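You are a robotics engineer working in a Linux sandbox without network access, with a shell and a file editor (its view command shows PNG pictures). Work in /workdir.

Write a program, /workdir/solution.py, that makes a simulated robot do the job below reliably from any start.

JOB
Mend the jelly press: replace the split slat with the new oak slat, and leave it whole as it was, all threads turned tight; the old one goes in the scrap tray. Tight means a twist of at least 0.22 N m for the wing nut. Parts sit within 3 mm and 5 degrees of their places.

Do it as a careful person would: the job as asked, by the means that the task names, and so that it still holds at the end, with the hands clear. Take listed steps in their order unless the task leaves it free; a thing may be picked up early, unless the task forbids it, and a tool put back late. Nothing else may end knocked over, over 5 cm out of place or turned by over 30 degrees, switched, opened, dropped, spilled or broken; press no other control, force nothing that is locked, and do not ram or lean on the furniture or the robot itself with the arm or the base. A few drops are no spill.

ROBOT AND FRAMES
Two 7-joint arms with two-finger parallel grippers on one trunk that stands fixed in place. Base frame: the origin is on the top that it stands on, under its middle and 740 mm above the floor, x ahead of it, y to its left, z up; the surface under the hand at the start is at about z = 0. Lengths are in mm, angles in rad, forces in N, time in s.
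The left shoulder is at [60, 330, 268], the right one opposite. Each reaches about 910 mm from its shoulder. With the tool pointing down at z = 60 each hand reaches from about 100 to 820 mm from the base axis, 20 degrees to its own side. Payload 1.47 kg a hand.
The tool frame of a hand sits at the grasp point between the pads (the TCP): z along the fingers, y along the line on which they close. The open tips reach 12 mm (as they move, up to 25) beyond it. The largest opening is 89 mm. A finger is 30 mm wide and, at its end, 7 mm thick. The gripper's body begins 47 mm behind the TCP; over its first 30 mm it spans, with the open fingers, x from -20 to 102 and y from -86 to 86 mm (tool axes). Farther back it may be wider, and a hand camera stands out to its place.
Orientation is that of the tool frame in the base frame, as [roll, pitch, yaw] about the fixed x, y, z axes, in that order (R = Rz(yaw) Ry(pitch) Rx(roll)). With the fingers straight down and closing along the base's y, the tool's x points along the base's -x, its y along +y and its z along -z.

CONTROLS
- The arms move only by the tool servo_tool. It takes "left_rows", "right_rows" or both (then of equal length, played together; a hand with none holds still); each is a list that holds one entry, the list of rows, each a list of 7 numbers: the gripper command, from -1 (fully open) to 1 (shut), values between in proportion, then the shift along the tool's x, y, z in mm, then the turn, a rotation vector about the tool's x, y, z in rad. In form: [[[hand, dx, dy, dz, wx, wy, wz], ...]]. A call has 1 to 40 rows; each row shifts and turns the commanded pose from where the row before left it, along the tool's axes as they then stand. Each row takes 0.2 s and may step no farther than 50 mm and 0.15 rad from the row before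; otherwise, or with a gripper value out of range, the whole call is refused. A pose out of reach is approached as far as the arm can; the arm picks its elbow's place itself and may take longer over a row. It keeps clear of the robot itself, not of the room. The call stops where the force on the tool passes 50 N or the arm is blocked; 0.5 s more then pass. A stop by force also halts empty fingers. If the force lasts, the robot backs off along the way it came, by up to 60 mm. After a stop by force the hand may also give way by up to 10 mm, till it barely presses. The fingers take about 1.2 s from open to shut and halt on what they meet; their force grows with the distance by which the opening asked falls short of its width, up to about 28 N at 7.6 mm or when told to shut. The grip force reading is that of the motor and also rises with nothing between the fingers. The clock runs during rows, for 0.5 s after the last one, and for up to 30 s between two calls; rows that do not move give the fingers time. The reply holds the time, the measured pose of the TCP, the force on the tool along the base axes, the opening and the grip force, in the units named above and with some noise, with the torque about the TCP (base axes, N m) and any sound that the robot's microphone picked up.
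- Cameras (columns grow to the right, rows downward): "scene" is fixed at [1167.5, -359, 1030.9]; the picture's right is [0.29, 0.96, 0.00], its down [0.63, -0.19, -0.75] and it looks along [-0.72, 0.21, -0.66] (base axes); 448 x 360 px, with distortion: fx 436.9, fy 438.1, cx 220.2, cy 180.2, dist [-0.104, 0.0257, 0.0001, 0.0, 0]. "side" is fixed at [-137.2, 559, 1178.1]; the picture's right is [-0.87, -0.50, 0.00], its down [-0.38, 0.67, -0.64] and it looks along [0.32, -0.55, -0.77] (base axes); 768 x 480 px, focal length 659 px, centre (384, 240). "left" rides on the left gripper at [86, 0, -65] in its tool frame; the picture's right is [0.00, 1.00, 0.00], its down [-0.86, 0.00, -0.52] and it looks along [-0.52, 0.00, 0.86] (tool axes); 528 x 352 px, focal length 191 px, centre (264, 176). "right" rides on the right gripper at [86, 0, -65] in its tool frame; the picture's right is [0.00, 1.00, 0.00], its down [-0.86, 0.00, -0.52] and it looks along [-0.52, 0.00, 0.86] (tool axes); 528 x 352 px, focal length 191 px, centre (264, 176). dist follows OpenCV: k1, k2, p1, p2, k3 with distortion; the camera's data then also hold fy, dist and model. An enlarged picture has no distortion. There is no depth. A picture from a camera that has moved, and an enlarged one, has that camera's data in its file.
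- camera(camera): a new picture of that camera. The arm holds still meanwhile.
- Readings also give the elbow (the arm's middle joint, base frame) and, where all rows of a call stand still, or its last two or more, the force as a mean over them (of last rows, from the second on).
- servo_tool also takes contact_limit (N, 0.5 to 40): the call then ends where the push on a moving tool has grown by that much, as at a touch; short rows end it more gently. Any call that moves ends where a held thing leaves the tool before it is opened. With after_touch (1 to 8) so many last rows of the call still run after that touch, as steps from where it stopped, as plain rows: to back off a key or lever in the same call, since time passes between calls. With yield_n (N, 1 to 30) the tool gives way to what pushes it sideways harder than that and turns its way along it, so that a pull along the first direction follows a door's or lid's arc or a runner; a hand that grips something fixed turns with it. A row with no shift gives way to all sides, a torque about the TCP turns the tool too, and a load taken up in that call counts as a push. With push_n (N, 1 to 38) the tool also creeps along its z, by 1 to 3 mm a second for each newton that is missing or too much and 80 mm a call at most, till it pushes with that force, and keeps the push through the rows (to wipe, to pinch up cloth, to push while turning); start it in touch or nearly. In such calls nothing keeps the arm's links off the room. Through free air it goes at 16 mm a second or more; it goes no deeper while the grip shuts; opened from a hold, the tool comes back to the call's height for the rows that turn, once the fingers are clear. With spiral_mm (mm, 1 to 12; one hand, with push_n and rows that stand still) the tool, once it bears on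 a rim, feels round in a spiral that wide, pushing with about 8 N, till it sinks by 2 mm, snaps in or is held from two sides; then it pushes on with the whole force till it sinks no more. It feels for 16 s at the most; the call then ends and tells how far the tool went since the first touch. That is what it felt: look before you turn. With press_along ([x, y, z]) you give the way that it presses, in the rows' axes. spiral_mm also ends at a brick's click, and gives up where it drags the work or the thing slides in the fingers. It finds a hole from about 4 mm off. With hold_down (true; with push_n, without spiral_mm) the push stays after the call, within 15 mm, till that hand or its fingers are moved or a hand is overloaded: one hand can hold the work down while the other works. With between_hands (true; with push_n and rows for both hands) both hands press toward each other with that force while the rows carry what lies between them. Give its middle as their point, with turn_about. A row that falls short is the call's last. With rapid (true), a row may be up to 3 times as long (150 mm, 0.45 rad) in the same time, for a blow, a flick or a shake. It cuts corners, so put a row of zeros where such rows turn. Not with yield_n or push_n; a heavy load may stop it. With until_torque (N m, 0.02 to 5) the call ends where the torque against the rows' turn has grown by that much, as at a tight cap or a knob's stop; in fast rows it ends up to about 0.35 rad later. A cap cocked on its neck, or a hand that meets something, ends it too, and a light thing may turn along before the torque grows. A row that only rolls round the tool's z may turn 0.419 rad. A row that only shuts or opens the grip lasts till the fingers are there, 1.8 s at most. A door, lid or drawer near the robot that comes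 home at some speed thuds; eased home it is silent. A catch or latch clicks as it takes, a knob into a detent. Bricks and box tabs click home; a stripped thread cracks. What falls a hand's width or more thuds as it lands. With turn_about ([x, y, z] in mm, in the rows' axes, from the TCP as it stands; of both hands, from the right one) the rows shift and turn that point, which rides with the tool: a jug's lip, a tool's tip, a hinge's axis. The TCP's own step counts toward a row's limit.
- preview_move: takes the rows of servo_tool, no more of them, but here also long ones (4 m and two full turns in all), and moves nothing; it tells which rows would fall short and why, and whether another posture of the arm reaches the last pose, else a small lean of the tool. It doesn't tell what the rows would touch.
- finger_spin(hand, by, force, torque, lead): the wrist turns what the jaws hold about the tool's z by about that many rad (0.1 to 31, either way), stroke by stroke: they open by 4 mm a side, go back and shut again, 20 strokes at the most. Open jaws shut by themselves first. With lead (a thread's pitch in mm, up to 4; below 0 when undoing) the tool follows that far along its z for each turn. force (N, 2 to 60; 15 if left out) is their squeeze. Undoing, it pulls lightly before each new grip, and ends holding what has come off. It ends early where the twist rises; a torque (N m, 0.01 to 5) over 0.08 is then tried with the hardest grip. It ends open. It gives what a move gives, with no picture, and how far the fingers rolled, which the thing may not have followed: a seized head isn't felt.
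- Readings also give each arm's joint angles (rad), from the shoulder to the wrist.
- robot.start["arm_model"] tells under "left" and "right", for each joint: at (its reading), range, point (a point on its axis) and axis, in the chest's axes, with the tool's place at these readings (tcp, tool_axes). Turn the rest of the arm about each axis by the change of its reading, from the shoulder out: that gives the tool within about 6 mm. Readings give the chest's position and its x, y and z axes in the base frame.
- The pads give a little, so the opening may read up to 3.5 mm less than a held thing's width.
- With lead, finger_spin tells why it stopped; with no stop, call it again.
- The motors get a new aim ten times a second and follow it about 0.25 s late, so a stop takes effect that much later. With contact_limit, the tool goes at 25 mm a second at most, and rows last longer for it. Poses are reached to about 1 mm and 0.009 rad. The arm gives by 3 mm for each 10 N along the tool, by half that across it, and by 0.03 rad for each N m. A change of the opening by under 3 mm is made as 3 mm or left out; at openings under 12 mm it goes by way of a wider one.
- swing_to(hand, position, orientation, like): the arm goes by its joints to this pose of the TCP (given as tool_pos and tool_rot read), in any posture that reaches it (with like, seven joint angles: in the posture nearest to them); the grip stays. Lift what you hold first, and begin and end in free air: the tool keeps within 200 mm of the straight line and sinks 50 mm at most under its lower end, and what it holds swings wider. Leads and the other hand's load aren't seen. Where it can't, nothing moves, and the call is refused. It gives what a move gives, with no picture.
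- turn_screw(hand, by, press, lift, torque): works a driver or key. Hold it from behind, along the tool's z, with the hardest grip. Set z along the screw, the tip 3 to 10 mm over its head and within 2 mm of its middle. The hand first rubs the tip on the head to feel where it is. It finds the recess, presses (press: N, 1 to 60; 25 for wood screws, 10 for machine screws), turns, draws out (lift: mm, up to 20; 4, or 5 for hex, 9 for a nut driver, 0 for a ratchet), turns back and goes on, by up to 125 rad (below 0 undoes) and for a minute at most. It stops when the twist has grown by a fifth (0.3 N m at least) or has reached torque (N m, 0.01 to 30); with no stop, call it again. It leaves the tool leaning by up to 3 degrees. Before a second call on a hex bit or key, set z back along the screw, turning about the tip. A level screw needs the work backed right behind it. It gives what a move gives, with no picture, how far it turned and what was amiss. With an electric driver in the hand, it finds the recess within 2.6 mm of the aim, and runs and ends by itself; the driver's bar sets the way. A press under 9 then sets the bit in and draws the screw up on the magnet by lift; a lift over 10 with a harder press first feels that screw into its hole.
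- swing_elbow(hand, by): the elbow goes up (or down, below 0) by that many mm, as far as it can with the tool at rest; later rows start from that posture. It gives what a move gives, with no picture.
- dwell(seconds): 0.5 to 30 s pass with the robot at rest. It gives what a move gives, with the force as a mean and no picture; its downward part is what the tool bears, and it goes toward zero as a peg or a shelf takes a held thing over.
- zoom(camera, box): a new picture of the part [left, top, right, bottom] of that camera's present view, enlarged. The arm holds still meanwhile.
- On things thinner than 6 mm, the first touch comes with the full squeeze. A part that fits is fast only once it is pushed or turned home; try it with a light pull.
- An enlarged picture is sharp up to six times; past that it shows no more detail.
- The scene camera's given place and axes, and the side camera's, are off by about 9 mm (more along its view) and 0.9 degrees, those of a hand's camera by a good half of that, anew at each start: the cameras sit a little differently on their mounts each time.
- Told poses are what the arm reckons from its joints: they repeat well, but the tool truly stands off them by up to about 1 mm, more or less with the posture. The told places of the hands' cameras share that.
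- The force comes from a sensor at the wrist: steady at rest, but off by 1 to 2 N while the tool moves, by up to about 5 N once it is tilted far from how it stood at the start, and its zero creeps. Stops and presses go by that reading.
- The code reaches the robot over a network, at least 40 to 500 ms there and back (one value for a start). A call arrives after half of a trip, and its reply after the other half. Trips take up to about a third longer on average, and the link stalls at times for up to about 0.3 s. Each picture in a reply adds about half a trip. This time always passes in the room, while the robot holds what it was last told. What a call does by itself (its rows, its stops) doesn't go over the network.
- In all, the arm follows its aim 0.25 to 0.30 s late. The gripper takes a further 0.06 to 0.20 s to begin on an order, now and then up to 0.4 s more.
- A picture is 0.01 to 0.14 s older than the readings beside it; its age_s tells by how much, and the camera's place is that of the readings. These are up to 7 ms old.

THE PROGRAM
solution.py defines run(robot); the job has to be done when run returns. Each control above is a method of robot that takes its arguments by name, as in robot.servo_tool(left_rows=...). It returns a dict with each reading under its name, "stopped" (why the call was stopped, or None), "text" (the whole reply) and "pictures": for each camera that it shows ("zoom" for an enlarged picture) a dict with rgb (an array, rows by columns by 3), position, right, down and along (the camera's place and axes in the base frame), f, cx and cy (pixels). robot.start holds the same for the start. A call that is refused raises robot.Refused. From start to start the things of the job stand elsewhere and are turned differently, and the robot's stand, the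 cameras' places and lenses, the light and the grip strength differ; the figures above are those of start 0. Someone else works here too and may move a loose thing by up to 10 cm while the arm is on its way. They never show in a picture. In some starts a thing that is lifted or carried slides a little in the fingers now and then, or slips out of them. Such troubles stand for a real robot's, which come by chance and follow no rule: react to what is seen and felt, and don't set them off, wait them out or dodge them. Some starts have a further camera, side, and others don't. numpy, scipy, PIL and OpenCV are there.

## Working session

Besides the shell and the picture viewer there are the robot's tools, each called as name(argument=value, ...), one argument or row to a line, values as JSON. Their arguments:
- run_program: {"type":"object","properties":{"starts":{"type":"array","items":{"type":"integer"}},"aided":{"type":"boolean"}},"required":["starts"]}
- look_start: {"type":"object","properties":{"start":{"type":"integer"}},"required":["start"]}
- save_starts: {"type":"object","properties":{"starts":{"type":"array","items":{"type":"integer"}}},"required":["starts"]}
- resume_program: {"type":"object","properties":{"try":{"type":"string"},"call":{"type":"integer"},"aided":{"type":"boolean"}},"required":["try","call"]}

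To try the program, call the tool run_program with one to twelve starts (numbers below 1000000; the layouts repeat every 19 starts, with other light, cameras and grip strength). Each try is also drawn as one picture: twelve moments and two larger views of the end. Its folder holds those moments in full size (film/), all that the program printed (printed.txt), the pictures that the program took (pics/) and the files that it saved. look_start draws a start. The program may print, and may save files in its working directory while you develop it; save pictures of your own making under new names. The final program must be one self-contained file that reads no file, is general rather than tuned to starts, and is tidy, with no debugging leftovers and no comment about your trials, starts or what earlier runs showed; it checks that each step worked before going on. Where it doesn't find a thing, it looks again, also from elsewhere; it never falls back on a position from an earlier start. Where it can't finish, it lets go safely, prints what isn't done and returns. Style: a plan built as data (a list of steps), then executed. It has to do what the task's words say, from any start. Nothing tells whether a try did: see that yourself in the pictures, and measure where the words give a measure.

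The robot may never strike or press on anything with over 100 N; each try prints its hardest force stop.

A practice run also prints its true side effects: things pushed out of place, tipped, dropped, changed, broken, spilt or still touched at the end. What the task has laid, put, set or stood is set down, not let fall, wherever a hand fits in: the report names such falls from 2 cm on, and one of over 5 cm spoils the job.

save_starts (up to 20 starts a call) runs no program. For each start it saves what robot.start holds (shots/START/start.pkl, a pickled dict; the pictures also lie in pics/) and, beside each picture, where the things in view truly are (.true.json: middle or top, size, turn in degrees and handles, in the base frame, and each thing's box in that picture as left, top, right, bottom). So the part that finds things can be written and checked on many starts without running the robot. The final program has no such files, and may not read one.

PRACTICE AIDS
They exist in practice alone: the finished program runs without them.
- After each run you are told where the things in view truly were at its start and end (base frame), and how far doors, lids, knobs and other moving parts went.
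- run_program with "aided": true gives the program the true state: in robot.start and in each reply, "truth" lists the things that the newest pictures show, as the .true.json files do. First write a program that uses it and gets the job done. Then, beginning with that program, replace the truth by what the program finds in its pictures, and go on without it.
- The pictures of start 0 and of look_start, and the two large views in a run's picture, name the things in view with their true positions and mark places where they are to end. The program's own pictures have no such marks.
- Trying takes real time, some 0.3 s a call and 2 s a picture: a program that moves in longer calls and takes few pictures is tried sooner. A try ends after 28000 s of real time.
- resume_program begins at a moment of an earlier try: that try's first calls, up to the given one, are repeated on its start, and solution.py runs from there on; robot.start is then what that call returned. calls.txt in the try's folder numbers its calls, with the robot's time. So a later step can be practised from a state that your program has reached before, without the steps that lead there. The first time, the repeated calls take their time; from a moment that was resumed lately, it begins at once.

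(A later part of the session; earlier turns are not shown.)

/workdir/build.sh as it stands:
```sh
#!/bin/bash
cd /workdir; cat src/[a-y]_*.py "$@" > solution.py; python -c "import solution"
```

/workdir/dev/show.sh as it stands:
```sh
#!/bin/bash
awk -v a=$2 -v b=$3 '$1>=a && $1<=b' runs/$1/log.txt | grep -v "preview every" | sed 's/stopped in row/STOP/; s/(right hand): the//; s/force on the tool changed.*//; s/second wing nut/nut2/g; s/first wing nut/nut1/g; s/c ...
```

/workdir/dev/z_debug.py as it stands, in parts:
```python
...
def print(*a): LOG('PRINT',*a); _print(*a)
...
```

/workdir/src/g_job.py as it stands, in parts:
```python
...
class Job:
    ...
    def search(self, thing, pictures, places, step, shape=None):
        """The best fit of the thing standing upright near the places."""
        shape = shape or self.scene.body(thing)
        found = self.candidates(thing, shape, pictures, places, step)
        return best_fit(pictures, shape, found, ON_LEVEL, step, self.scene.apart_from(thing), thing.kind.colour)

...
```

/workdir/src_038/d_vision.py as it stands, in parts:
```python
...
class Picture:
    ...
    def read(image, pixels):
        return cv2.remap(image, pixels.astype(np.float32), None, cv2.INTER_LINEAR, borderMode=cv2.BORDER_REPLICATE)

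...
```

```bash
cd /workdir && dev/show.sh 042_start130 262 360 | grep -v "FIT fit_near \(scrap\|slat\|new\|press\)" | cut -c1-170 | head -80
```

```text
 262 FIT fit_near hoop 0.88/0.85 194 col 0.98 [ 390.36 -126.78 96.42] y-101.20 t0.07 d [-0.46 -0.02 0.42] 0.1s
 263 t463 n1 g0.15 [ 344.6 -118. 143.5] J [ 0.39 -0.27 0.25 2.58 0.09 0.83 -0.8 ] F [0.1, 0.0, 0.2] Tz 0.01 w 38.0 
 264 t465 n6 g0.15 [ 344.6 -117.9 126.4] J [ 0.39 -0.24 0.25 2.6 0.09 0.77 -0.8 ] F [0.2, 0.2, 0.1] Tz 0.01 w 38.0 {'cl': 5} 
 265 t466 n1 g1.00 [ 344.5 -117.9 126.1] J [ 0.39 -0.24 0.25 2.6 0.09 0.77 -0.8 ] F [0.0, 0.2, 0.2] Tz 0.03 w 19.4 
 266 t468 n7 g1.00 [ 344.1 -117.9 154.7] J [ 0.39 -0.3 0.24 2.56 0.1 0.87 -0.81] F [0.1, 0.0, -2.2] Tz 0.01 w 19.4 {'cl': 15} 
 266 INJECT no room
 268 t470 n1 g1.00 [ 345.4 -117.9 157.9] J [ 0.39 -0.3 0.24 2.55 0.1 0.88 -0.81] F [0.1, 0.0, -2.3] Tz 0.0 w 19.4 
 270 FIT measure_held hoop 0.86/0.83 160 [ 391.04 -126.86 127.52] y-101.20 t0.28 d [-0.6 -0. -0.61] 0.1s
 271 t472 n1 g1.00 [ 343.6 -118. 155.6] J [ 0.39 -0.3 0.24 2.57 0.1 0.87 -0.81] F [0.1, 0.1, -2.6] Tz 0.01 w 19.4 
 272 t474 n5 g1.00 [ 344.1 -117.9 142.1] J [ 0.39 -0.27 0.25 2.58 0.09 0.82 -0.81] F [0.1, 0.2, -2.2] Tz 0.01 w 19.4 {'cl': 4} 
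 273 t475 n1 g1.00 [ 344.2 -118.2 141.2] J [ 0.39 -0.27 0.25 2.58 0.09 0.82 -0.81] F [-0.1, 0.1, -2.1] Tz 0.01 w 19.4 
 274 t479 n19 g1.00 [ 344.2 -117.8 126.2] J [ 0.39 -0.24 0.25 2.6 0.09 0.77 -0.8 ] F [0.1, 0.1, -2.3] Tz 0.02 w 19.4 {'cl': 3.0} STOP 17 
 275 t480 n4 g1.00 [ 344.5 -117.5 126.2] J [ 0.39 -0.24 0.25 2.6 0.08 0.77 -0.8 ] F [0.2, 0.1, -1.9] Tz 0.0 w 19.4 {'cl': 3.0} STOP 3 
 276 t481 n1 g0.43 [ 344.8 -118.4 126.5] J [ 0.39 -0.24 0.25 2.6 0.08 0.77 -0.8 ] F [0.1, 0.0, 0.0] Tz 0.0 w 25.5 
 277 t483 n1 g0.15 [ 344.5 -117.9 126.1] J [ 0.39 -0.23 0.25 2.6 0.08 0.77 -0.8 ] F [0.0, 0.0, 0.0] Tz 0.01 w 37.6 
 278 t484 n3 g0.15 [ 344.2 -118.1 156.4] J [ 0.4 -0.3 0.24 2.56 0.09 0.87 -0.81] F [0.1, 0.0, -0.3] Tz 0.01 w 37.6 
 279 t485 n1 g0.15 [ 344.3 -118.6 176.4] J [ 0.4 -0.34 0.23 2.53 0.09 0.94 -0.81] F [0.4, 0.0, -0.3] Tz 0.0 w 37.6 
 280 FIT fit_near hoop 0.93/0.91 199 col 0.99 [ 390.97 -126.37 96.26] y-101.03 t0.08 d [0.59 0.47 0.03] 0.2s
 282 t487 n1 g-0.12 [ 344.4 -118.5 176.2] J [ 0.4 -0.34 0.23 2.52 0.09 0.94 -0.81] F [0.3, 0.0, -0.3] Tz 0.0 w 49.8 
 283 t491 n16 g-0.12 [350.2 69.6 174.3] J [ 0.62 0.09 0.46 2.14 -0.5 0.89 -1.53] F [0.1, -0.3, -0.1] Tz 0.03 w 49.8 
 284 t496 n19 g-0.12 [350.6 69.5 103.9] J [ 0.63 0.23 0.43 2.19 -0.66 0.75 -1.37] F [-0.6, 0.4, 1.4] Tz 0.03 w 49.8 {'cl': 8} STOP 17 
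 284 PRINT nut1: something stood in the way
 285 t497 n6 g-0.12 [350.3 68.4 330.2] J [ 0.6 -0.05 0.48 1.85 -0.33 1.25 -1.74] F [-0.6, -0.1, -0.6] Tz 0.01 w 49.8 
 286 t502 n20 g-0.12 [370. 63.6 299.7] J [ 0.56 0.08 0.36 1.75 -0.03 1.32 0.02] F [0.1, 0.0, 0.0] Tz 0.01 w 49.8 
 287 FIT fit_near nut1 0.76/0.74 173 col 0.85 [370.14 64.76 11.68] y-103.42 t0.06 d [-0.19 0.17 0.17] 0.1s
 288 t505 n9 g-0.12 [ 389.4 -128.1 299.1] J [ 0.38 -0.32 0.15 2.16 0.05 1.3 -0.04] F [0.2, 0.0, -0.2] Tz 0.01 w 49.8 
 290 t508 n9 g-0.12 [ 429.2 -330.4 299.5] J [ 0.11 -0.38 -0.1 2.21 -0.03 1.31 0.03] F [0.0, 0.2, -0.1] Tz 0.01 w 49.8 
 292 t511 n6 g-0.12 [ 325.1 -352.5 298.6] J [ 0.08 -0.75 -0.12 2.46 -0.08 1.43 0.08] F [0.4, -0.1, -0.1] Tz 0.01 w 49.8 
 294 t513 n3 g-0.12 [ 325.5 -352.5 298.7] J [ 0.08 -0.75 -0.12 2.46 -0.08 1.43 0.08] F [0.3, -0.1, 0.0] Tz 0.01 w 49.8 
 296 t517 n14 g-0.12 [324.1 4.3 299. ] J [ 0.51 -0.2 0.36 2.03 0.07 1.29 -0.06] F [0.0, -0.6, -0.4] Tz 0.01 w 49.8 
 297 FIT fit_near yoke 0.76/0.74 433 col 0.52 [324.28 5.41 11.54] y-101.03 t0.19 d [ 0.08 -0.1 -0.49] 0.1s
 298 t519 n6 g-0.12 [430.5 39.7 299.3] J [ 0.47 0.16 0.34 1.65 -0.05 1.34 0.04] F [0.2, -0.2, -0.1] Tz 0.0 w 49.8 
 299 FIT fit_near collar 0.00/0.00 0 [0. 0. 0.] y0.00 t0.00 d [-455.99 -41.58 -12.6 ] 0.1s
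 299 FIT fit_near collar 0.23/0.21 338 col 0.45 [446.48 53.4 12.03] y-160.97 t0.08 d [-9.5 11.81 -0.57] 0.1s
 300 t521 n3 g-0.12 [430.3 39.6 299.6] J [ 0.47 0.16 0.34 1.65 -0.05 1.34 0.04] F [0.3, -0.1, -0.2] Tz 0.01 w 49.8 
 302 t527 n22 g-0.12 [430.4 39.8 299.7] J [ 0.31 0.17 0.53 1.65 -0.09 1.34 -2.54] F [0.1, 0.0, -0.1] Tz 0.01 w 49.8 
 303 NOW filling collar [436.0, 64.0, 30.0] -160.0 0
 303 mid [434.9 63.79 29.26]
 303 FIT search_fallen collar 0.87/0.84 671 col 0.70 [434.92 63.75 11.76] y-0.47 t0.11 d [-21.07 22.17 -0.84] 2.4s
 304 t545 n5 g-0.12 [430.1 62.4 219.6] J [ 0.34 0.27 0.53 1.77 -0.15 1.14 -2.49] F [0.2, 0.2, -0.3] Tz 0.01 w 49.8 
 306 t549 n14 g-0.12 [430.2 62.3 219.6] J [ 0.49 0.25 0.37 1.77 -0.1 1.13 -0.93] F [0.2, 0.0, -0.1] Tz 0.01 w 49.8 
 307 NOW filling collar [436.0, 64.0, 30.0] -160.0 0
 307 mid [435.21 63.88 29.94]
 307 FIT search_fallen collar 0.92/0.90 666 col 0.73 [435.21 63.88 12.44] y-0.46 t0.01 d [-20.78 22.3 -0.16] 3.1s
 308 t562 n20 g-0.12 [ 323.7 -430.6 298.5] J [-0.18 -0.69 -0.14 2.43 -0.08 1.4 0.08] F [0.1, 0.0, 0.1] Tz 0.01 w 49.8 
 309 FIT fit_near nut2 0.81/0.72 164 col 0.88 [ 324.99 -429.82 11.59] y-104.30 t0.04 d [-0.08 -0.76 0.04] 0.1s
 311 t568 n22 g-0.12 [406.7 55.1 175.4] J [0.32 0.6 0.39 1.49 0.33 1.54 0.84] F [0.2, -0.1, 0.4] Tz 0.01 w 49.8 
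 312 t573 n21 g-0.12 [406.8 54.6 73.5] J [0.34 0.73 0.36 1.57 0.3 1.34 0.77] F [0.0, -0.3, 1.7] Tz 0.0 w 49.8 {'cl': 8} 
 313 FIT fit_near nut1 0.00/0.00 0 [0. 0. 0.] y0.00 t0.00 d [-370.14 -64.76 -12. ] 0.0s
 313 FIT fit_near nut1 0.00/0.00 0 [0. 0. 0.] y0.00 t0.00 d [-370.14 -64.76 -12. ] 0.1s
 313 PRINT nut1: the nut1 was not where it had been
 314 t576 n7 g-0.12 [406.5 54.2 329.2] J [0.33 0.55 0.41 1.13 0.36 1.9 1.01] F [0.3, -0.3, -0.2] Tz -0.01 w 49.8 
 315 t580 n16 g-0.12 [370.6 63.3 298.6] J [ 0.4 0.08 0.53 1.75 -0.04 1.31 0.04] F [0.0, 0.0, 0.0] Tz 0.01 w 49.8 
 316 FIT fit_near nut1 0.78/0.75 171 col 0.88 [370.73 65.15 12.15] y-103.40 t0.01 d [0.59 0.38 0.15] 0.1s
 317 t583 n9 g-0.12 [ 389.8 -128.3 299.4] J [ 0.21 -0.33 0.29 2.16 0.09 1.3 -0.08] F [0.2, -0.1, -0.1] Tz 0.01 w 49.8 
 319 t586 n9 g-0.12 [ 429.3 -332.8 298.9] J [-0.07 -0.38 0.05 2.21 0.02 1.3 -0.02] F [0.1, 0.0, 0.0] Tz 0.01 w 49.8 
 321 t588 n6 g-0.12 [ 325.7 -352.8 298.5] J [-0.1 -0.74 0.01 2.46 0.01 1.42 -0.01] F [0.2, 0.0, 0.1] Tz 0.01 w 49.8 
 323 t590 n3 g-0.12 [ 326. -352.6 298.6] J [-0.1 -0.74 0.01 2.46 0.01 1.42 -0.01] F [0.3, 0.1, 0.1] Tz 0.0 w 49.8 
 325 t594 n14 g-0.12 [323.9 4. 299.2] J [ 0.32 -0.21 0.53 2.03 0.1 1.29 -0.09] F [0.0, -0.1, 0.1] Tz 0.01 w 49.8 
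 326 FIT fit_near yoke 0.75/0.69 433 col 0.50 [324.5 6. 11.38] y-101.03 t0.19 d [ 0.22 0.59 -0.16] 0.1s
 327 t596 n7 g-0.12 [430.6 62.8 299.4] J [ 0.34 0.23 0.55 1.58 -0.12 1.35 0.08] F [-0.1, 0.0, 0.1] Tz 0.0 w 49.8 
 328 FIT fit_near collar 0.92/0.89 336 col 0.69 [434.91 63.61 12.42] y-165.46 t0.05 d [-0.3 -0.27 -0.02] 0.1s
 329 t602 n19 g-0.12 [ 323.2 -431.5 298.3] J [-0.25 -0.69 -0.09 2.43 -0.05 1.4 0.06] F [0.3, 0.1, 0.1] Tz 0.0 w 49.8 
 330 FIT fit_near nut2 0.82/0.72 164 col 0.89 [ 325.08 -429.87 11.62] y-104.33 t0.15 d [ 0.09 -0.06 0.03] 0.1s
 332 t609 n29 g-0.12 [351.4 69.1 173.1] J [ 0.63 0.09 0.44 2.15 -0.51 0.87 -1.51] F [0.1, -0.7, 0.2] Tz 0.04 w 49.8 
 333 t613 n19 g-0.12 [352.4 69.4 104.2] J [ 0.65 0.23 0.41 2.19 -0.67 0.74 -1.36] F [-0.6, 0.4, 1.5] Tz 0.0 w 49.8 {'cl': 8} STOP 17 
 333 PRINT nut1: something stood in the way
 334 t615 n6 g-0.12 [351.9 68.7 329.1] J [ 0.61 -0.04 0.47 1.85 -0.34 1.25 -1.73] F [-0.4, -0.1, -0.2] Tz -0.01 w 49.8 
 335 t620 n20 g-0.12 [370.5 64.7 299.5] J [ 0.58 0.09 0.34 1.74 -0.03 1.33 0.02] F [0.0, -0.2, 0.2] Tz 0.01 w 49.8 
 336 FIT fit_near nut1 0.76/0.74 172 col 0.87 [370.47 64.84 12.15] y-103.86 t0.06 d [-0.27 -0.3 -0. ] 0.1s
 337 t623 n9 g-0.12 [ 390.5 -127.2 299.3] J [ 0.39 -0.31 0.14 2.15 0.04 1.3 -0.04] F [-0.1, -0.1, 0.0] Tz 0.02 w 49.8 
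 339 t626 n9 g-0.12 [ 429.4 -331.7 299.6] J [ 0.12 -0.37 -0.11 2.2 -0.04 1.31 0.03] F [0.0, 0.0, 0.2] Tz 0.01 w 49.8 
 341 t628 n6 g-0.12 [ 327.2 -352.1 299.6] J [ 0.09 -0.74 -0.12 2.45 -0.08 1.43 0.09] F [0.1, -0.2, 0.3] Tz 0.01 w 49.8 
 343 t630 n3 g-0.12 [ 327.3 -352.1 299.5] J [ 0.09 -0.74 -0.12 2.45 -0.08 1.43 0.09] F [0.2, -0.2, 0.2] Tz 0.01 w 49.8 
 345 t634 n14 g-0.12 [324.4 5.1 299.3] J [ 0.52 -0.18 0.35 2.02 0.07 1.3 -0.06] F [0.0, -0.5, -0.1] Tz 0.01 w 49.8 
 346 FIT fit_near yoke 0.76/0.75 436 col 0.53 [325.19 5.39 11.19] y-100.08 t0.21 d [ 0.69 -0.61 -0.19] 0.1s
 347 t637 n7 g-0.12 [430.3 62.6 299. ] J [ 0.52 0.23 0.34 1.57 -0.07 1.36 0.05] F [0.2, -0.2, 0.3] Tz 0.01 w 49.8 
 348 FIT fit_near collar 0.92/0.89 336 col 0.69 [435.15 63.69 12.33] y-165.46 t0.07 d [ 0.25 0.08 -0.09] 0.1s
 349 t642 n19 g-0.12 [ 323.9 -430.4 300.5] J [-0.04 -0.71 -0.24 2.42 -0.15 1.42 0.16] F [0.1, 0.0, 0.3] Tz 0.01 w 49.8 
 350 FIT fit_near nut2 0.82/0.72 164 col 0.90 [ 324.98 -429.95 11.68] y-104.32 t0.24 d [-0.1 -0.07 0.06] 0.1s
```

```bash
cd /workdir && for s in 116 117 125 126 127 128 129 130 131 132 133 135; do echo == $s $(grep "TRUE jelly press base" runs/042_start$s/log.txt | tail -1 | cut -c33-) $(grep "TRUE wing nut.*202.0" runs/042_start$s/log.txt | tail -3 | cut -c25-) ; done; dev/show.sh 042_start125 414 530 200 | cut -c1-175 | awk 'NR<=50 || NR>=95'
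```

```text
== 116 (289.0, -9.0, 109.0) -111.0 0 (257.0, -90.0, 202.0) -111.0 0 (258.0, -90.0, 202.0) 113.0 0 (321.0, 72.0, 202.0) -63.0 0
== 117 (277.0, 90.0, 109.0) -73.0 0 (304.0, 8.0, 202.0) -72.0 0 (303.0, 7.0, 202.0) 111.0 0 (251.0, 173.0, 202.0) 124.0 0
== 125 (348.0, -18.0, 109.0) -73.0 0 (374.0, -101.0, 202.0) 37.0 0 (322.0, 65.0, 202.0) -69.0 0 (373.0, -101.0, 202.0) 37.0 0
== 126 (274.0, 25.0, 109.0) -76.0 0 (296.0, -60.0, 202.0) 103.0 0 (253.0, 109.0, 202.0) -54.0 0 (295.0, -59.0, 202.0) 104.0 0
== 127 (316.0, 100.0, 109.0) -94.0 0 (310.0, 13.0, 202.0) -94.0 0 (310.0, 13.0, 202.0) 115.0 0 (322.0, 187.0, 202.0) 123.0 0
== 128 (304.0, 50.0, 109.0) -82.0 0 (317.0, -36.0, 202.0) 112.0 0 (292.0, 136.0, 202.0) -61.0 0 (316.0, -36.0, 202.0) 112.0 0
== 129 (318.0, 61.0, 109.0) -143.0 0 (248.0, 9.0, 202.0) -143.0 0 (248.0, 9.0, 202.0) -60.0 0 (387.0, 113.0, 202.0) 114.0 0
== 130 (391.0, -127.0, 109.0) -101.0 0 (202.0, 100.0, 11.0) 98.0 0 (374.0, -212.0, 202.0) 80.0 0 (408.0, -41.0, 202.0) 100.0 0
== 131 (299.0, 125.0, 109.0) -114.0 0 (264.0, 45.0, 202.0) 119.0 0 (334.0, 204.0, 202.0) -57.0 0 (263.0, 45.0, 202.0) 119.0 0
== 132 (350.0, 87.0, 109.0) -112.0 0 (318.0, 7.0, 202.0) -111.0 0 (318.0, 7.0, 202.0) -66.0 0 (382.0, 168.0, 202.0) -67.0 0
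== 133 (293.0, 52.0, 109.0) -116.0 0 (256.0, -26.0, 202.0) 117.0 0 (331.0, 130.0, 202.0) -63.0 0 (256.0, -27.0, 202.0) 117.0 0
== 135 (288.0, -11.0, 109.0) -111.0 0 (256.0, -91.0, 202.0) 110.0 0 (319.0, 70.0, 202.0) -65.0 0 (256.0, -92.0, 202.0) 110.0 0
 414 FIT fit_near yoke 0.74/0.70 450 col 0.64 [347.16 -18.15 125.28] y-72.64 t0.25 d [-0.15 0.19 0.16] 0.1s
 414 TRUE press yoke (348.0, -18.0, 183.0) -73.0 0
 414 TRUE split slat (423.0, -231.0, 27.0) 35.0 90
 414 === STEP 14 screw the nut2 on tight
 416 t686 n1 g0.28 [347.7 -18.1 300.1] J [ 0.65 -0.18 0.16 2.03 0.03 1.3 -2.64] F [-0.3, -1.0, -0.5] Tz -0.03 w 31.5 
 417 t691 n19 g0.28 [460.6 52. 83.2] J [ 0.65 0.46 0.12 1.86 -0.07 0.83 -0.48] F [-0.5, -0.9, -0.4] Tz -0.02 w 31.5 
 418 t692 n1 g0.28 [460.4 51.8 82.9] J [ 0.65 0.46 0.12 1.87 -0.07 0.83 -0.48] F [-0.5, -1.0, -0.5] Tz -0.02 w 31.5 
 419 FIT fit_near nut2 0.85/0.71 168 col 0.87 [461.31 52.96 11.85] y-105.00 t0.01 d [ 0.3 0.36 -0.15] 0.1s
 420 t693 n1 g0.28 [461.2 51.8 64.1] J [ 0.65 0.49 0.12 1.88 -0.09 0.78 -0.49] F [-0.5, -0.6, -0.3] Tz -0.03 w 31.5 
 421 t694 n1 g0.28 [460.6 52.3 63.4] J [ 0.65 0.49 0.12 1.88 -0.09 0.78 -0.49] F [-0.4, -0.8, -0.6] Tz -0.03 w 31.5 
 422 t695 n1 g0.28 [461.4 52.9 63.2] J [ 0.65 0.5 0.12 1.87 -0.09 0.78 -0.49] F [-0.7, -1.0, -0.4] Tz -0.02 w 31.5 
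 423 t698 n9 g0.28 [461.7 53. 38.7] J [ 0.65 0.55 0.12 1.88 -0.1 0.73 -0.48] F [-0.5, -0.8, -0.3] Tz -0.02 w 31.5 {'cl': 5} 
 424 t699 n1 g1.00 [461.7 53. 38.7] J [ 0.65 0.55 0.12 1.88 -0.1 0.73 -0.48] F [-0.5, -0.9, -0.3] Tz -0.02 w 17.1 
 425 t701 n7 g1.00 [460.8 53.4 67.1] J [ 0.65 0.49 0.13 1.87 -0.09 0.79 -0.49] F [-0.4, -0.9, -0.7] Tz -0.02 w 17.1 {'cl': 15} 
 427 t705 n14 g1.00 [ 372.8 -100.7 255.5] J [ 0.59 -0.29 0.04 2.25 0.01 1.18 -1.57] F [-0.6, -0.7, -0.8] Tz -0.03 w 17.1 
 428 t706 n1 g1.00 [ 373. -100.4 255.6] J [ 0.59 -0.29 0.04 2.25 0.01 1.18 -1.57] F [-0.4, -0.9, -0.7] Tz -0.03 w 17.1 
 429 FIT fit_near press 0.65/0.64 414 col 0.50 [347.84 -17.91 12.35] y-73.02 t0.02 d [0.51 0.77 0.23] 0.2s
 430 FIT measure_held nut2 0.80/0.66 148 [ 372.94 -100.67 228.25] y-54.44 t1.07 d [-0.04 -0.03 -0.5 ] 0.2s
 431 t708 n1 g1.00 [ 374.1 -100.9 255.3] J [ 0.58 -0.27 0.04 2.24 0.02 1.19 -1.58] F [-0.5, -0.8, -0.8] Tz -0.03 w 17.1 
 432 t710 n6 g1.00 [ 373.9 -101.1 236.6] J [ 0.58 -0.26 0.04 2.28 0.02 1.14 -1.58] F [-0.4, -0.8, -0.9] Tz -0.02 w 17.1 {'cl': 4} 
 433 t711 n1 g1.00 [ 374. -100.9 235.9] J [ 0.58 -0.26 0.04 2.29 0.02 1.13 -1.58] F [-0.3, -0.6, -0.6] Tz -0.03 w 17.1 
 434 t713 n13 g1.00 [ 375. -100.8 230.8] J [ 0.58 -0.25 0.04 2.29 0.02 1.12 -1.59] F [-0.4, -1.3, -0.5] Tz -0.02 w 17.1 {'cl': 3.0} STOP 8 
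 435 t715 n9 g1.00 [ 374.6 -101.2 225.6] J [ 0.58 -0.25 0.04 2.31 0.01 1.1 -1.58] F [1.2, -1.0, -3.5] Tz -0.04 w 17.1 {'cl': 3.0} STOP 7 
 436 t717 n3 g1.00 [ 374.5 -100.8 225.8] J [ 0.58 -0.24 0.04 2.3 0.01 1.11 -1.59] F [-0.1, -1.5, -0.9] Tz -0.02 w 17.1 {'cl': 3.0} STOP 3 
 437 t718 n1 g0.48 [ 373.6 -100. 226.1] J [ 0.59 -0.24 0.04 2.3 0.01 1.11 -1.59] F [-0.7, -0.8, -0.5] Tz -0.02 w 23.1 
 438 t719 n1 g0.28 [ 373.6 -100. 226.1] J [ 0.59 -0.24 0.04 2.3 0.01 1.11 -1.59] F [-0.5, -0.7, -0.6] Tz -0.03 w 32.1 
 439 t721 n3 g0.28 [373.9 -99.9 256.3] J [ 0.58 -0.27 0.04 2.23 0.01 1.2 -1.59] F [-0.6, -0.9, -0.6] Tz -0.02 w 32.1 
 440 t722 n1 g0.28 [ 373.4 -100.3 276. ] J [ 0.58 -0.28 0.04 2.18 0.01 1.26 -1.59] F [-0.6, -0.5, -0.4] Tz -0.03 w 32.1 
 442 t723 n2 g0.28 [ 373.3 -100.3 270.7] J [ 0.58 -0.3 0.04 2.22 0.01 1.22 -1.58] F [-0.3, -0.5, -0.8] Tz -0.02 w 32.1 {'cl': 8} 
 443 FIT fit_near nut2 0.84/0.76 147 col 0.63 [ 373.57 -101.18 198.66] y-54.19 t0.34 d [-0.3 0.08 0.2 ] 0.1s
 444 t725 n1 g-0.03 [ 373.4 -100.5 270.8] J [ 0.58 -0.3 0.04 2.22 0.01 1.22 -1.58] F [-0.6, -0.7, -0.5] Tz -0.03 w 45.9 
 445 t726 n1 g-0.03 [ 373.4 -100.5 270.8] J [ 0.58 -0.3 0.04 2.22 0.01 1.22 -1.57] F [-0.5, -0.8, -0.5] Tz -0.02 w 45.9 
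 446 t727 n1 g-0.03 [ 372.6 -100.3 250.7] J [ 0.58 -0.29 0.05 2.27 0.01 1.16 -1.57] F [-0.7, -0.8, -0.6] Tz -0.02 w 45.9 
 447 t728 n1 g-0.03 [ 373.1 -101. 250.6] J [ 0.58 -0.28 0.05 2.26 0.01 1.17 -1.57] F [-0.5, -0.9, -0.6] Tz -0.03 w 45.9 
 448 t730 n9 g-0.03 [ 373.7 -100.9 226.8] J [ 0.58 -0.26 0.05 2.31 0.01 1.1 -1.57] F [-0.5, -0.8, -0.6] Tz -0.02 w 45.9 {'cl': 5} 
 449 t732 n1 g1.00 [ 373.7 -100.9 226.9] J [ 0.58 -0.26 0.05 2.31 0.01 1.1 -1.57] F [-0.4, -0.7, -0.4] Tz -0.02 w 17.1 
 450 t735 n13 g1.00 [ 374.3 -101.7 227. ] J [ 0.19 -0.29 0.41 2.32 0.12 1.09 1.48] F [3.1, -0.1, -0.5] Tz 0.0 w 16.8 {'until_torque': 0.15} 
 451 t737 n1 g-0.03 [ 373.7 -101.2 226.7] J [ 0.19 -0.29 0.41 2.32 0.12 1.09 1.48] F [-0.6, -0.7, -0.5] Tz -0.03 w 45.9 
 452 t739 n8 g-0.03 [ 373.6 -101.5 226.8] J [ 0.57 -0.27 0.06 2.32 0.02 1.09 -1.58] F [-0.7, -0.8, -0.5] Tz -0.04 w 45.9 
 453 t740 n1 g-0.03 [ 373.8 -101.6 226.7] J [ 0.57 -0.27 0.06 2.32 0.02 1.09 -1.58] F [-0.7, -0.8, -0.7] Tz -0.03 w 45.9 
 454 t742 n1 g1.00 [ 374.2 -101.3 226.7] J [ 0.57 -0.27 0.06 2.32 0.02 1.09 -1.58] F [1.2, 0.4, -0.7] Tz -0.03 w 16.8 
 455 t745 n13 g1.00 [ 374.3 -101.5 226.3] J [ 0.17 -0.29 0.42 2.32 0.13 1.1 1.48] F [3.0, -1.0, -0.8] Tz 0.01 w 16.8 {'until_torque': 0.15} 
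 456 t746 n1 g-0.03 [ 373. -101.1 226.9] J [ 0.18 -0.29 0.42 2.32 0.13 1.1 1.47] F [-0.8, -0.8, -0.6] Tz -0.03 w 45.9 
 457 t749 n8 g-0.03 [ 373.2 -101.2 226.8] J [ 0.56 -0.27 0.07 2.32 0.02 1.09 -1.58] F [-0.5, -0.6, -0.8] Tz -0.03 w 45.9 
 458 t750 n1 g-0.03 [ 373.2 -101.2 226.7] J [ 0.56 -0.27 0.07 2.32 0.02 1.09 -1.58] F [-0.4, -0.7, -0.8] Tz -0.03 w 45.9 
 459 t751 n1 g-0.03 [ 373.1 -101. 225.6] J [ 0.56 -0.26 0.07 2.32 0.02 1.09 -1.58] F [-0.5, -0.9, -0.8] Tz -0.02 w 45.9 
 460 t752 n1 g1.00 [ 373.6 -100.7 226.5] J [ 0.56 -0.26 0.07 2.32 0.02 1.09 -1.57] F [1.6, 0.6, -0.9] Tz -0.04 w 16.8 
 461 t756 n13 g1.00 [ 374.3 -101.8 226. ] J [ 0.17 -0.29 0.43 2.32 0.13 1.1 1.47] F [1.7, -2.9, -0.6] Tz 0.0 w 16.8 {'until_torque': 0.15} 
 462 t757 n1 g-0.03 [ 373.5 -100.9 226.1] J [ 0.17 -0.29 0.43 2.32 0.13 1.1 1.47] F [-0.6, -0.9, -0.7] Tz -0.02 w 45.6 
 463 t760 n8 g-0.03 [ 373.9 -101.4 226.3] J [ 0.55 -0.27 0.07 2.32 0.02 1.09 -1.58] F [-0.5, -0.7, -0.8] Tz -0.03 w 45.6 
 508 t844 n1 g-0.03 [ 373.2 -101.1 221.8] J [ 0.19 -0.28 0.41 2.33 0.13 1.09 1.47] F [-0.4, -1.1, -0.4] Tz -0.02 w 45.9 
 509 t846 n8 g-0.03 [ 373.2 -101. 221.7] J [ 0.56 -0.26 0.07 2.33 0.02 1.08 -1.58] F [-0.7, -0.8, -0.6] Tz -0.02 w 45.9 
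 510 t847 n1 g-0.03 [ 373.4 -101.4 221.3] J [ 0.56 -0.26 0.07 2.33 0.02 1.08 -1.58] F [-0.4, -1.1, -0.6] Tz -0.02 w 45.9 
 511 t848 n1 g-0.03 [ 373.3 -101.4 221.4] J [ 0.56 -0.26 0.07 2.33 0.02 1.08 -1.58] F [-0.4, -0.8, -0.5] Tz -0.02 w 45.9 
 512 t849 n1 g-0.03 [ 374.1 -101.2 220. ] J [ 0.56 -0.26 0.07 2.33 0.02 1.07 -1.58] F [-0.5, -0.9, -0.5] Tz -0.02 w 45.9 
 513 t851 n1 g1.00 [ 373.8 -101.4 219.9] J [ 0.56 -0.26 0.07 2.33 0.02 1.07 -1.58] F [-1.3, -1.5, -0.3] Tz -0.01 w 15.9 
 514 t854 n13 g1.00 [ 373.9 -101.3 219.2] J [ 0.18 -0.28 0.42 2.33 0.13 1.08 1.48] F [-1.0, -4.2, 0.8] Tz 0.02 w 15.9 {'until_torque': 0.15} 
 515 t856 n1 g-0.03 [ 373.7 -100.5 219.3] J [ 0.18 -0.28 0.42 2.33 0.12 1.08 1.47] F [-0.6, -0.7, -0.2] Tz -0.01 w 45.9 
 516 t858 n8 g-0.03 [ 374.4 -100.9 220.1] J [ 0.55 -0.26 0.07 2.33 0.02 1.07 -1.59] F [-0.6, -0.5, -0.6] Tz -0.02 w 45.9 
 517 t859 n1 g-0.03 [ 374.3 -100.6 220.3] J [ 0.55 -0.26 0.07 2.33 0.02 1.07 -1.58] F [-0.4, -0.6, -0.5] Tz -0.02 w 45.9 
 518 t860 n1 g-0.03 [ 373.5 -101.4 220. ] J [ 0.55 -0.26 0.08 2.33 0.01 1.07 -1.58] F [-0.4, -0.6, -0.6] Tz -0.02 w 45.9 
 519 t862 n1 g1.00 [ 373.6 -101.4 219.9] J [ 0.55 -0.26 0.08 2.33 0.01 1.07 -1.58] F [0.1, -0.3, -0.5] Tz 0.0 w 15.9 
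 520 t864 n13 g1.00 [ 373.8 -101.3 220.1] J [ 0.36 -0.26 0.25 2.33 0.07 1.08 -0.05] F [-0.8, -0.5, 0.5] Tz -0.08 w 16.8 {'until_torque': 0.15} STOP 8 torque grew by the amount
 521 t865 n1 g1.00 [ 373.8 -101.3 220.2] J [ 0.36 -0.26 0.26 2.33 0.07 1.08 -0. ] F [-0.4, -0.9, 0.2] Tz 0.04 w 16.8 
 522 t866 n1 g1.00 [ 374. -101.2 220.2] J [ 0.35 -0.26 0.26 2.33 0.07 1.08 0.04] F [-0.8, -1.0, 1.9] Tz 0.02 w 16.5 
 523 t866 n1 g1.00 [ 374.2 -101. 220.1] J [ 0.35 -0.26 0.26 2.33 0.07 1.08 0.09] F [-0.2, -1.5, 2.0] Tz -0.01 w 16.5 
 524 t867 n1 g1.00 [ 374. -101.2 220.2] J [ 0.34 -0.27 0.27 2.33 0.08 1.08 0.14] F [-1.0, -1.4, 2.7] Tz -0.04 w 15.9 
 525 t868 n1 g1.00 [ 374. -101.1 220.2] J [ 0.34 -0.27 0.28 2.33 0.08 1.08 0.18] F [-0.7, -1.8, 2.5] Tz 0.3 w 15.9 
 526 t869 n1 g1.00 [ 374. -101.1 220.2] J [ 0.33 -0.27 0.28 2.33 0.08 1.08 0.22] F [-0.4, -1.8, 2.4] Tz 0.51 w 15.9 
 527 t870 n1 g1.00 [ 374. -101.1 220.2] J [ 0.33 -0.27 0.29 2.33 0.08 1.08 0.27] F [0.0, -2.0, 2.1] Tz 0.53 w 15.9 
 528 t872 n1 g-0.03 [ 373.6 -101.4 219.2] J [ 0.33 -0.27 0.29 2.33 0.08 1.07 0.28] F [-0.4, -0.9, -0.4] Tz -0.01 w 45.9 
 529 t873 n5 g-0.03 [ 373.3 -101.2 269.1] J [ 0.32 -0.3 0.28 2.22 0.08 1.22 0.28] F [-0.8, -0.6, -0.9] Tz -0.02 w 45.9 
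 530 FIT fit_near nut2 0.82/0.79 153 col 0.55 [ 372.67 -101.42 191.12] y-143.13 t0.76 d [-0.91 -0.25 -0.32] 0.1s
 530 TRUE jelly press base (348.0, -18.0, 109.0) -73.0 0
 530 TRUE filling collar (348.0, -18.0, 123.0) -71.0 0
 530 TRUE wing nut (281.0, 148.0, 23.0) -72.0 0
 530 TRUE wing nut (374.0, -101.0, 202.0) 37.0 0
 530 === STEP 15 screw the nut1 on tight
```

```bash
cd /workdir && python - <<'E'
import re,glob
for f in sorted(glob.glob('runs/042*/log.txt')):
    L=open(f).read().split('\n')
    idx=[[i for i,l in enumerate(L) if 'STEP %d '%k in l][0] for k in (14,15,16)]
    out=[]
    for a,b in zip(idx,idx[1:]):
        S=[(i,l) for i,l in enumerate(L[a:b],a) if 'until_torque' in l]
        i,l=S[-1]
        tz=[]
        for m in L[i+1:b]:
            if ' g1.00' not in m: break
            tz.append(float(re.search(r'Tz (\S+)',m).group(1)))
        z=re.search(r'\[\s*\S+\s+\S+\s+([^\]]+)\]',l).group(1)
        out.append(f"n{len(S)} row{re.search(r'row (.)',l).group(1)} z{z} {tz}")
    print(f[5:17],*out,sep='\n    ')
E
```

```text
042_start116
    n13 row3 z219.9 [0.17, 0.18, 0.24, 0.3, 0.4, 0.44]
    n13 row3 z219.8 [0.17, 0.24, 0.24, 0.24, 0.33, 0.47, 0.45]
042_start117
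    n13 row3 z219.2 [0.21, 0.22, 0.29, 0.34, 0.32, 0.32, 0.56, 0.44]
    n13 row4 z219.7 [0.18, 0.19, 0.2, 0.37, 0.38, 0.39, 0.46, 0.43, 0.54]
042_start125
    n13 row8 z220.1 [0.04, 0.02, -0.01, -0.04, 0.3, 0.51, 0.53]
    n13 row4 z219.5 [0.26, 0.31, 0.27, 0.36, 0.31, 0.33, 0.63, 0.71]
042_start126
    n13 row3 z221.2 [0.2, 0.23, 0.3, 0.4, 0.44, 0.31, 0.46, 0.41, 0.68]
    n13 row3 z220.6 [0.21, 0.22, 0.33, 0.35, 0.39, 0.52, 0.59]
042_start127
    n13 row3 z220.2 [0.19, 0.23, 0.27, 0.33, 0.26, 0.45, 0.52]
    n13 row3 z220.  [0.19, 0.23, 0.26, 0.32, 0.39, 0.46, 0.51]
042_start128
    n13 row3 z221.5 [0.15, 0.19, 0.26, 0.28, 0.38, 0.33, 0.5, 0.54]
    n13 row3 z219.9 [0.14, 0.15, 0.13, 0.3, 0.32, 0.45, 0.28, 0.36, 0.51]
042_start129
    n13 row3 z220.6 [0.16, 0.18, 0.29, 0.24, 0.39, 0.37, 0.53, 0.57]
    n13 row3 z220.3 [0.2, 0.2, 0.25, 0.3, 0.29, 0.42, 0.53]
042_start130
    n13 row3 z220.  [0.18, 0.22, 0.34, 0.35, 0.43, 0.51, 0.56]
    n13 row3 z219.5 [0.18, 0.25, 0.16, 0.29, 0.39, 0.47, 0.45]
042_start131
    n13 row3 z220.7 [0.19, 0.21, 0.24, 0.29, 0.4, 0.37, 0.44, 0.61]
    n13 row4 z219.1 [0.21, 0.22, 0.28, 0.35, 0.37, 0.48, 0.56]
042_start132
    n13 row4 z220.  [0.24, 0.26, 0.31, 0.46, 0.44]
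    n13 row3 z220.5 [0.2, 0.22, 0.22, 0.28, 0.34, 0.39, 0.45, 0.5]
042_start133
    n13 row3 z220.3 [0.18, 0.21, 0.25, 0.3, 0.31, 0.46, 0.46]
    n13 row3 z218.9 [0.19, 0.22, 0.29, 0.3, 0.33, 0.42, 0.45, 0.45]
042_start135
    n13 row4 z219.5 [0.23, 0.3, 0.33, 0.46, 0.43, 0.54]
    n13 row3 z219.5 [0.17, 0.18, 0.31, 0.35, 0.4, 0.3, 0.56, 0.52]
```

```bash
cd /workdir && ./build.sh && python dev/lint.py && grep -c "INJECT\|development\|truth" solution.py; wc -l solution.py; cp solution.py clean_043.py; rm -rf src_043; cp -r src src_043
```

```text
0
1762 solution.py
```

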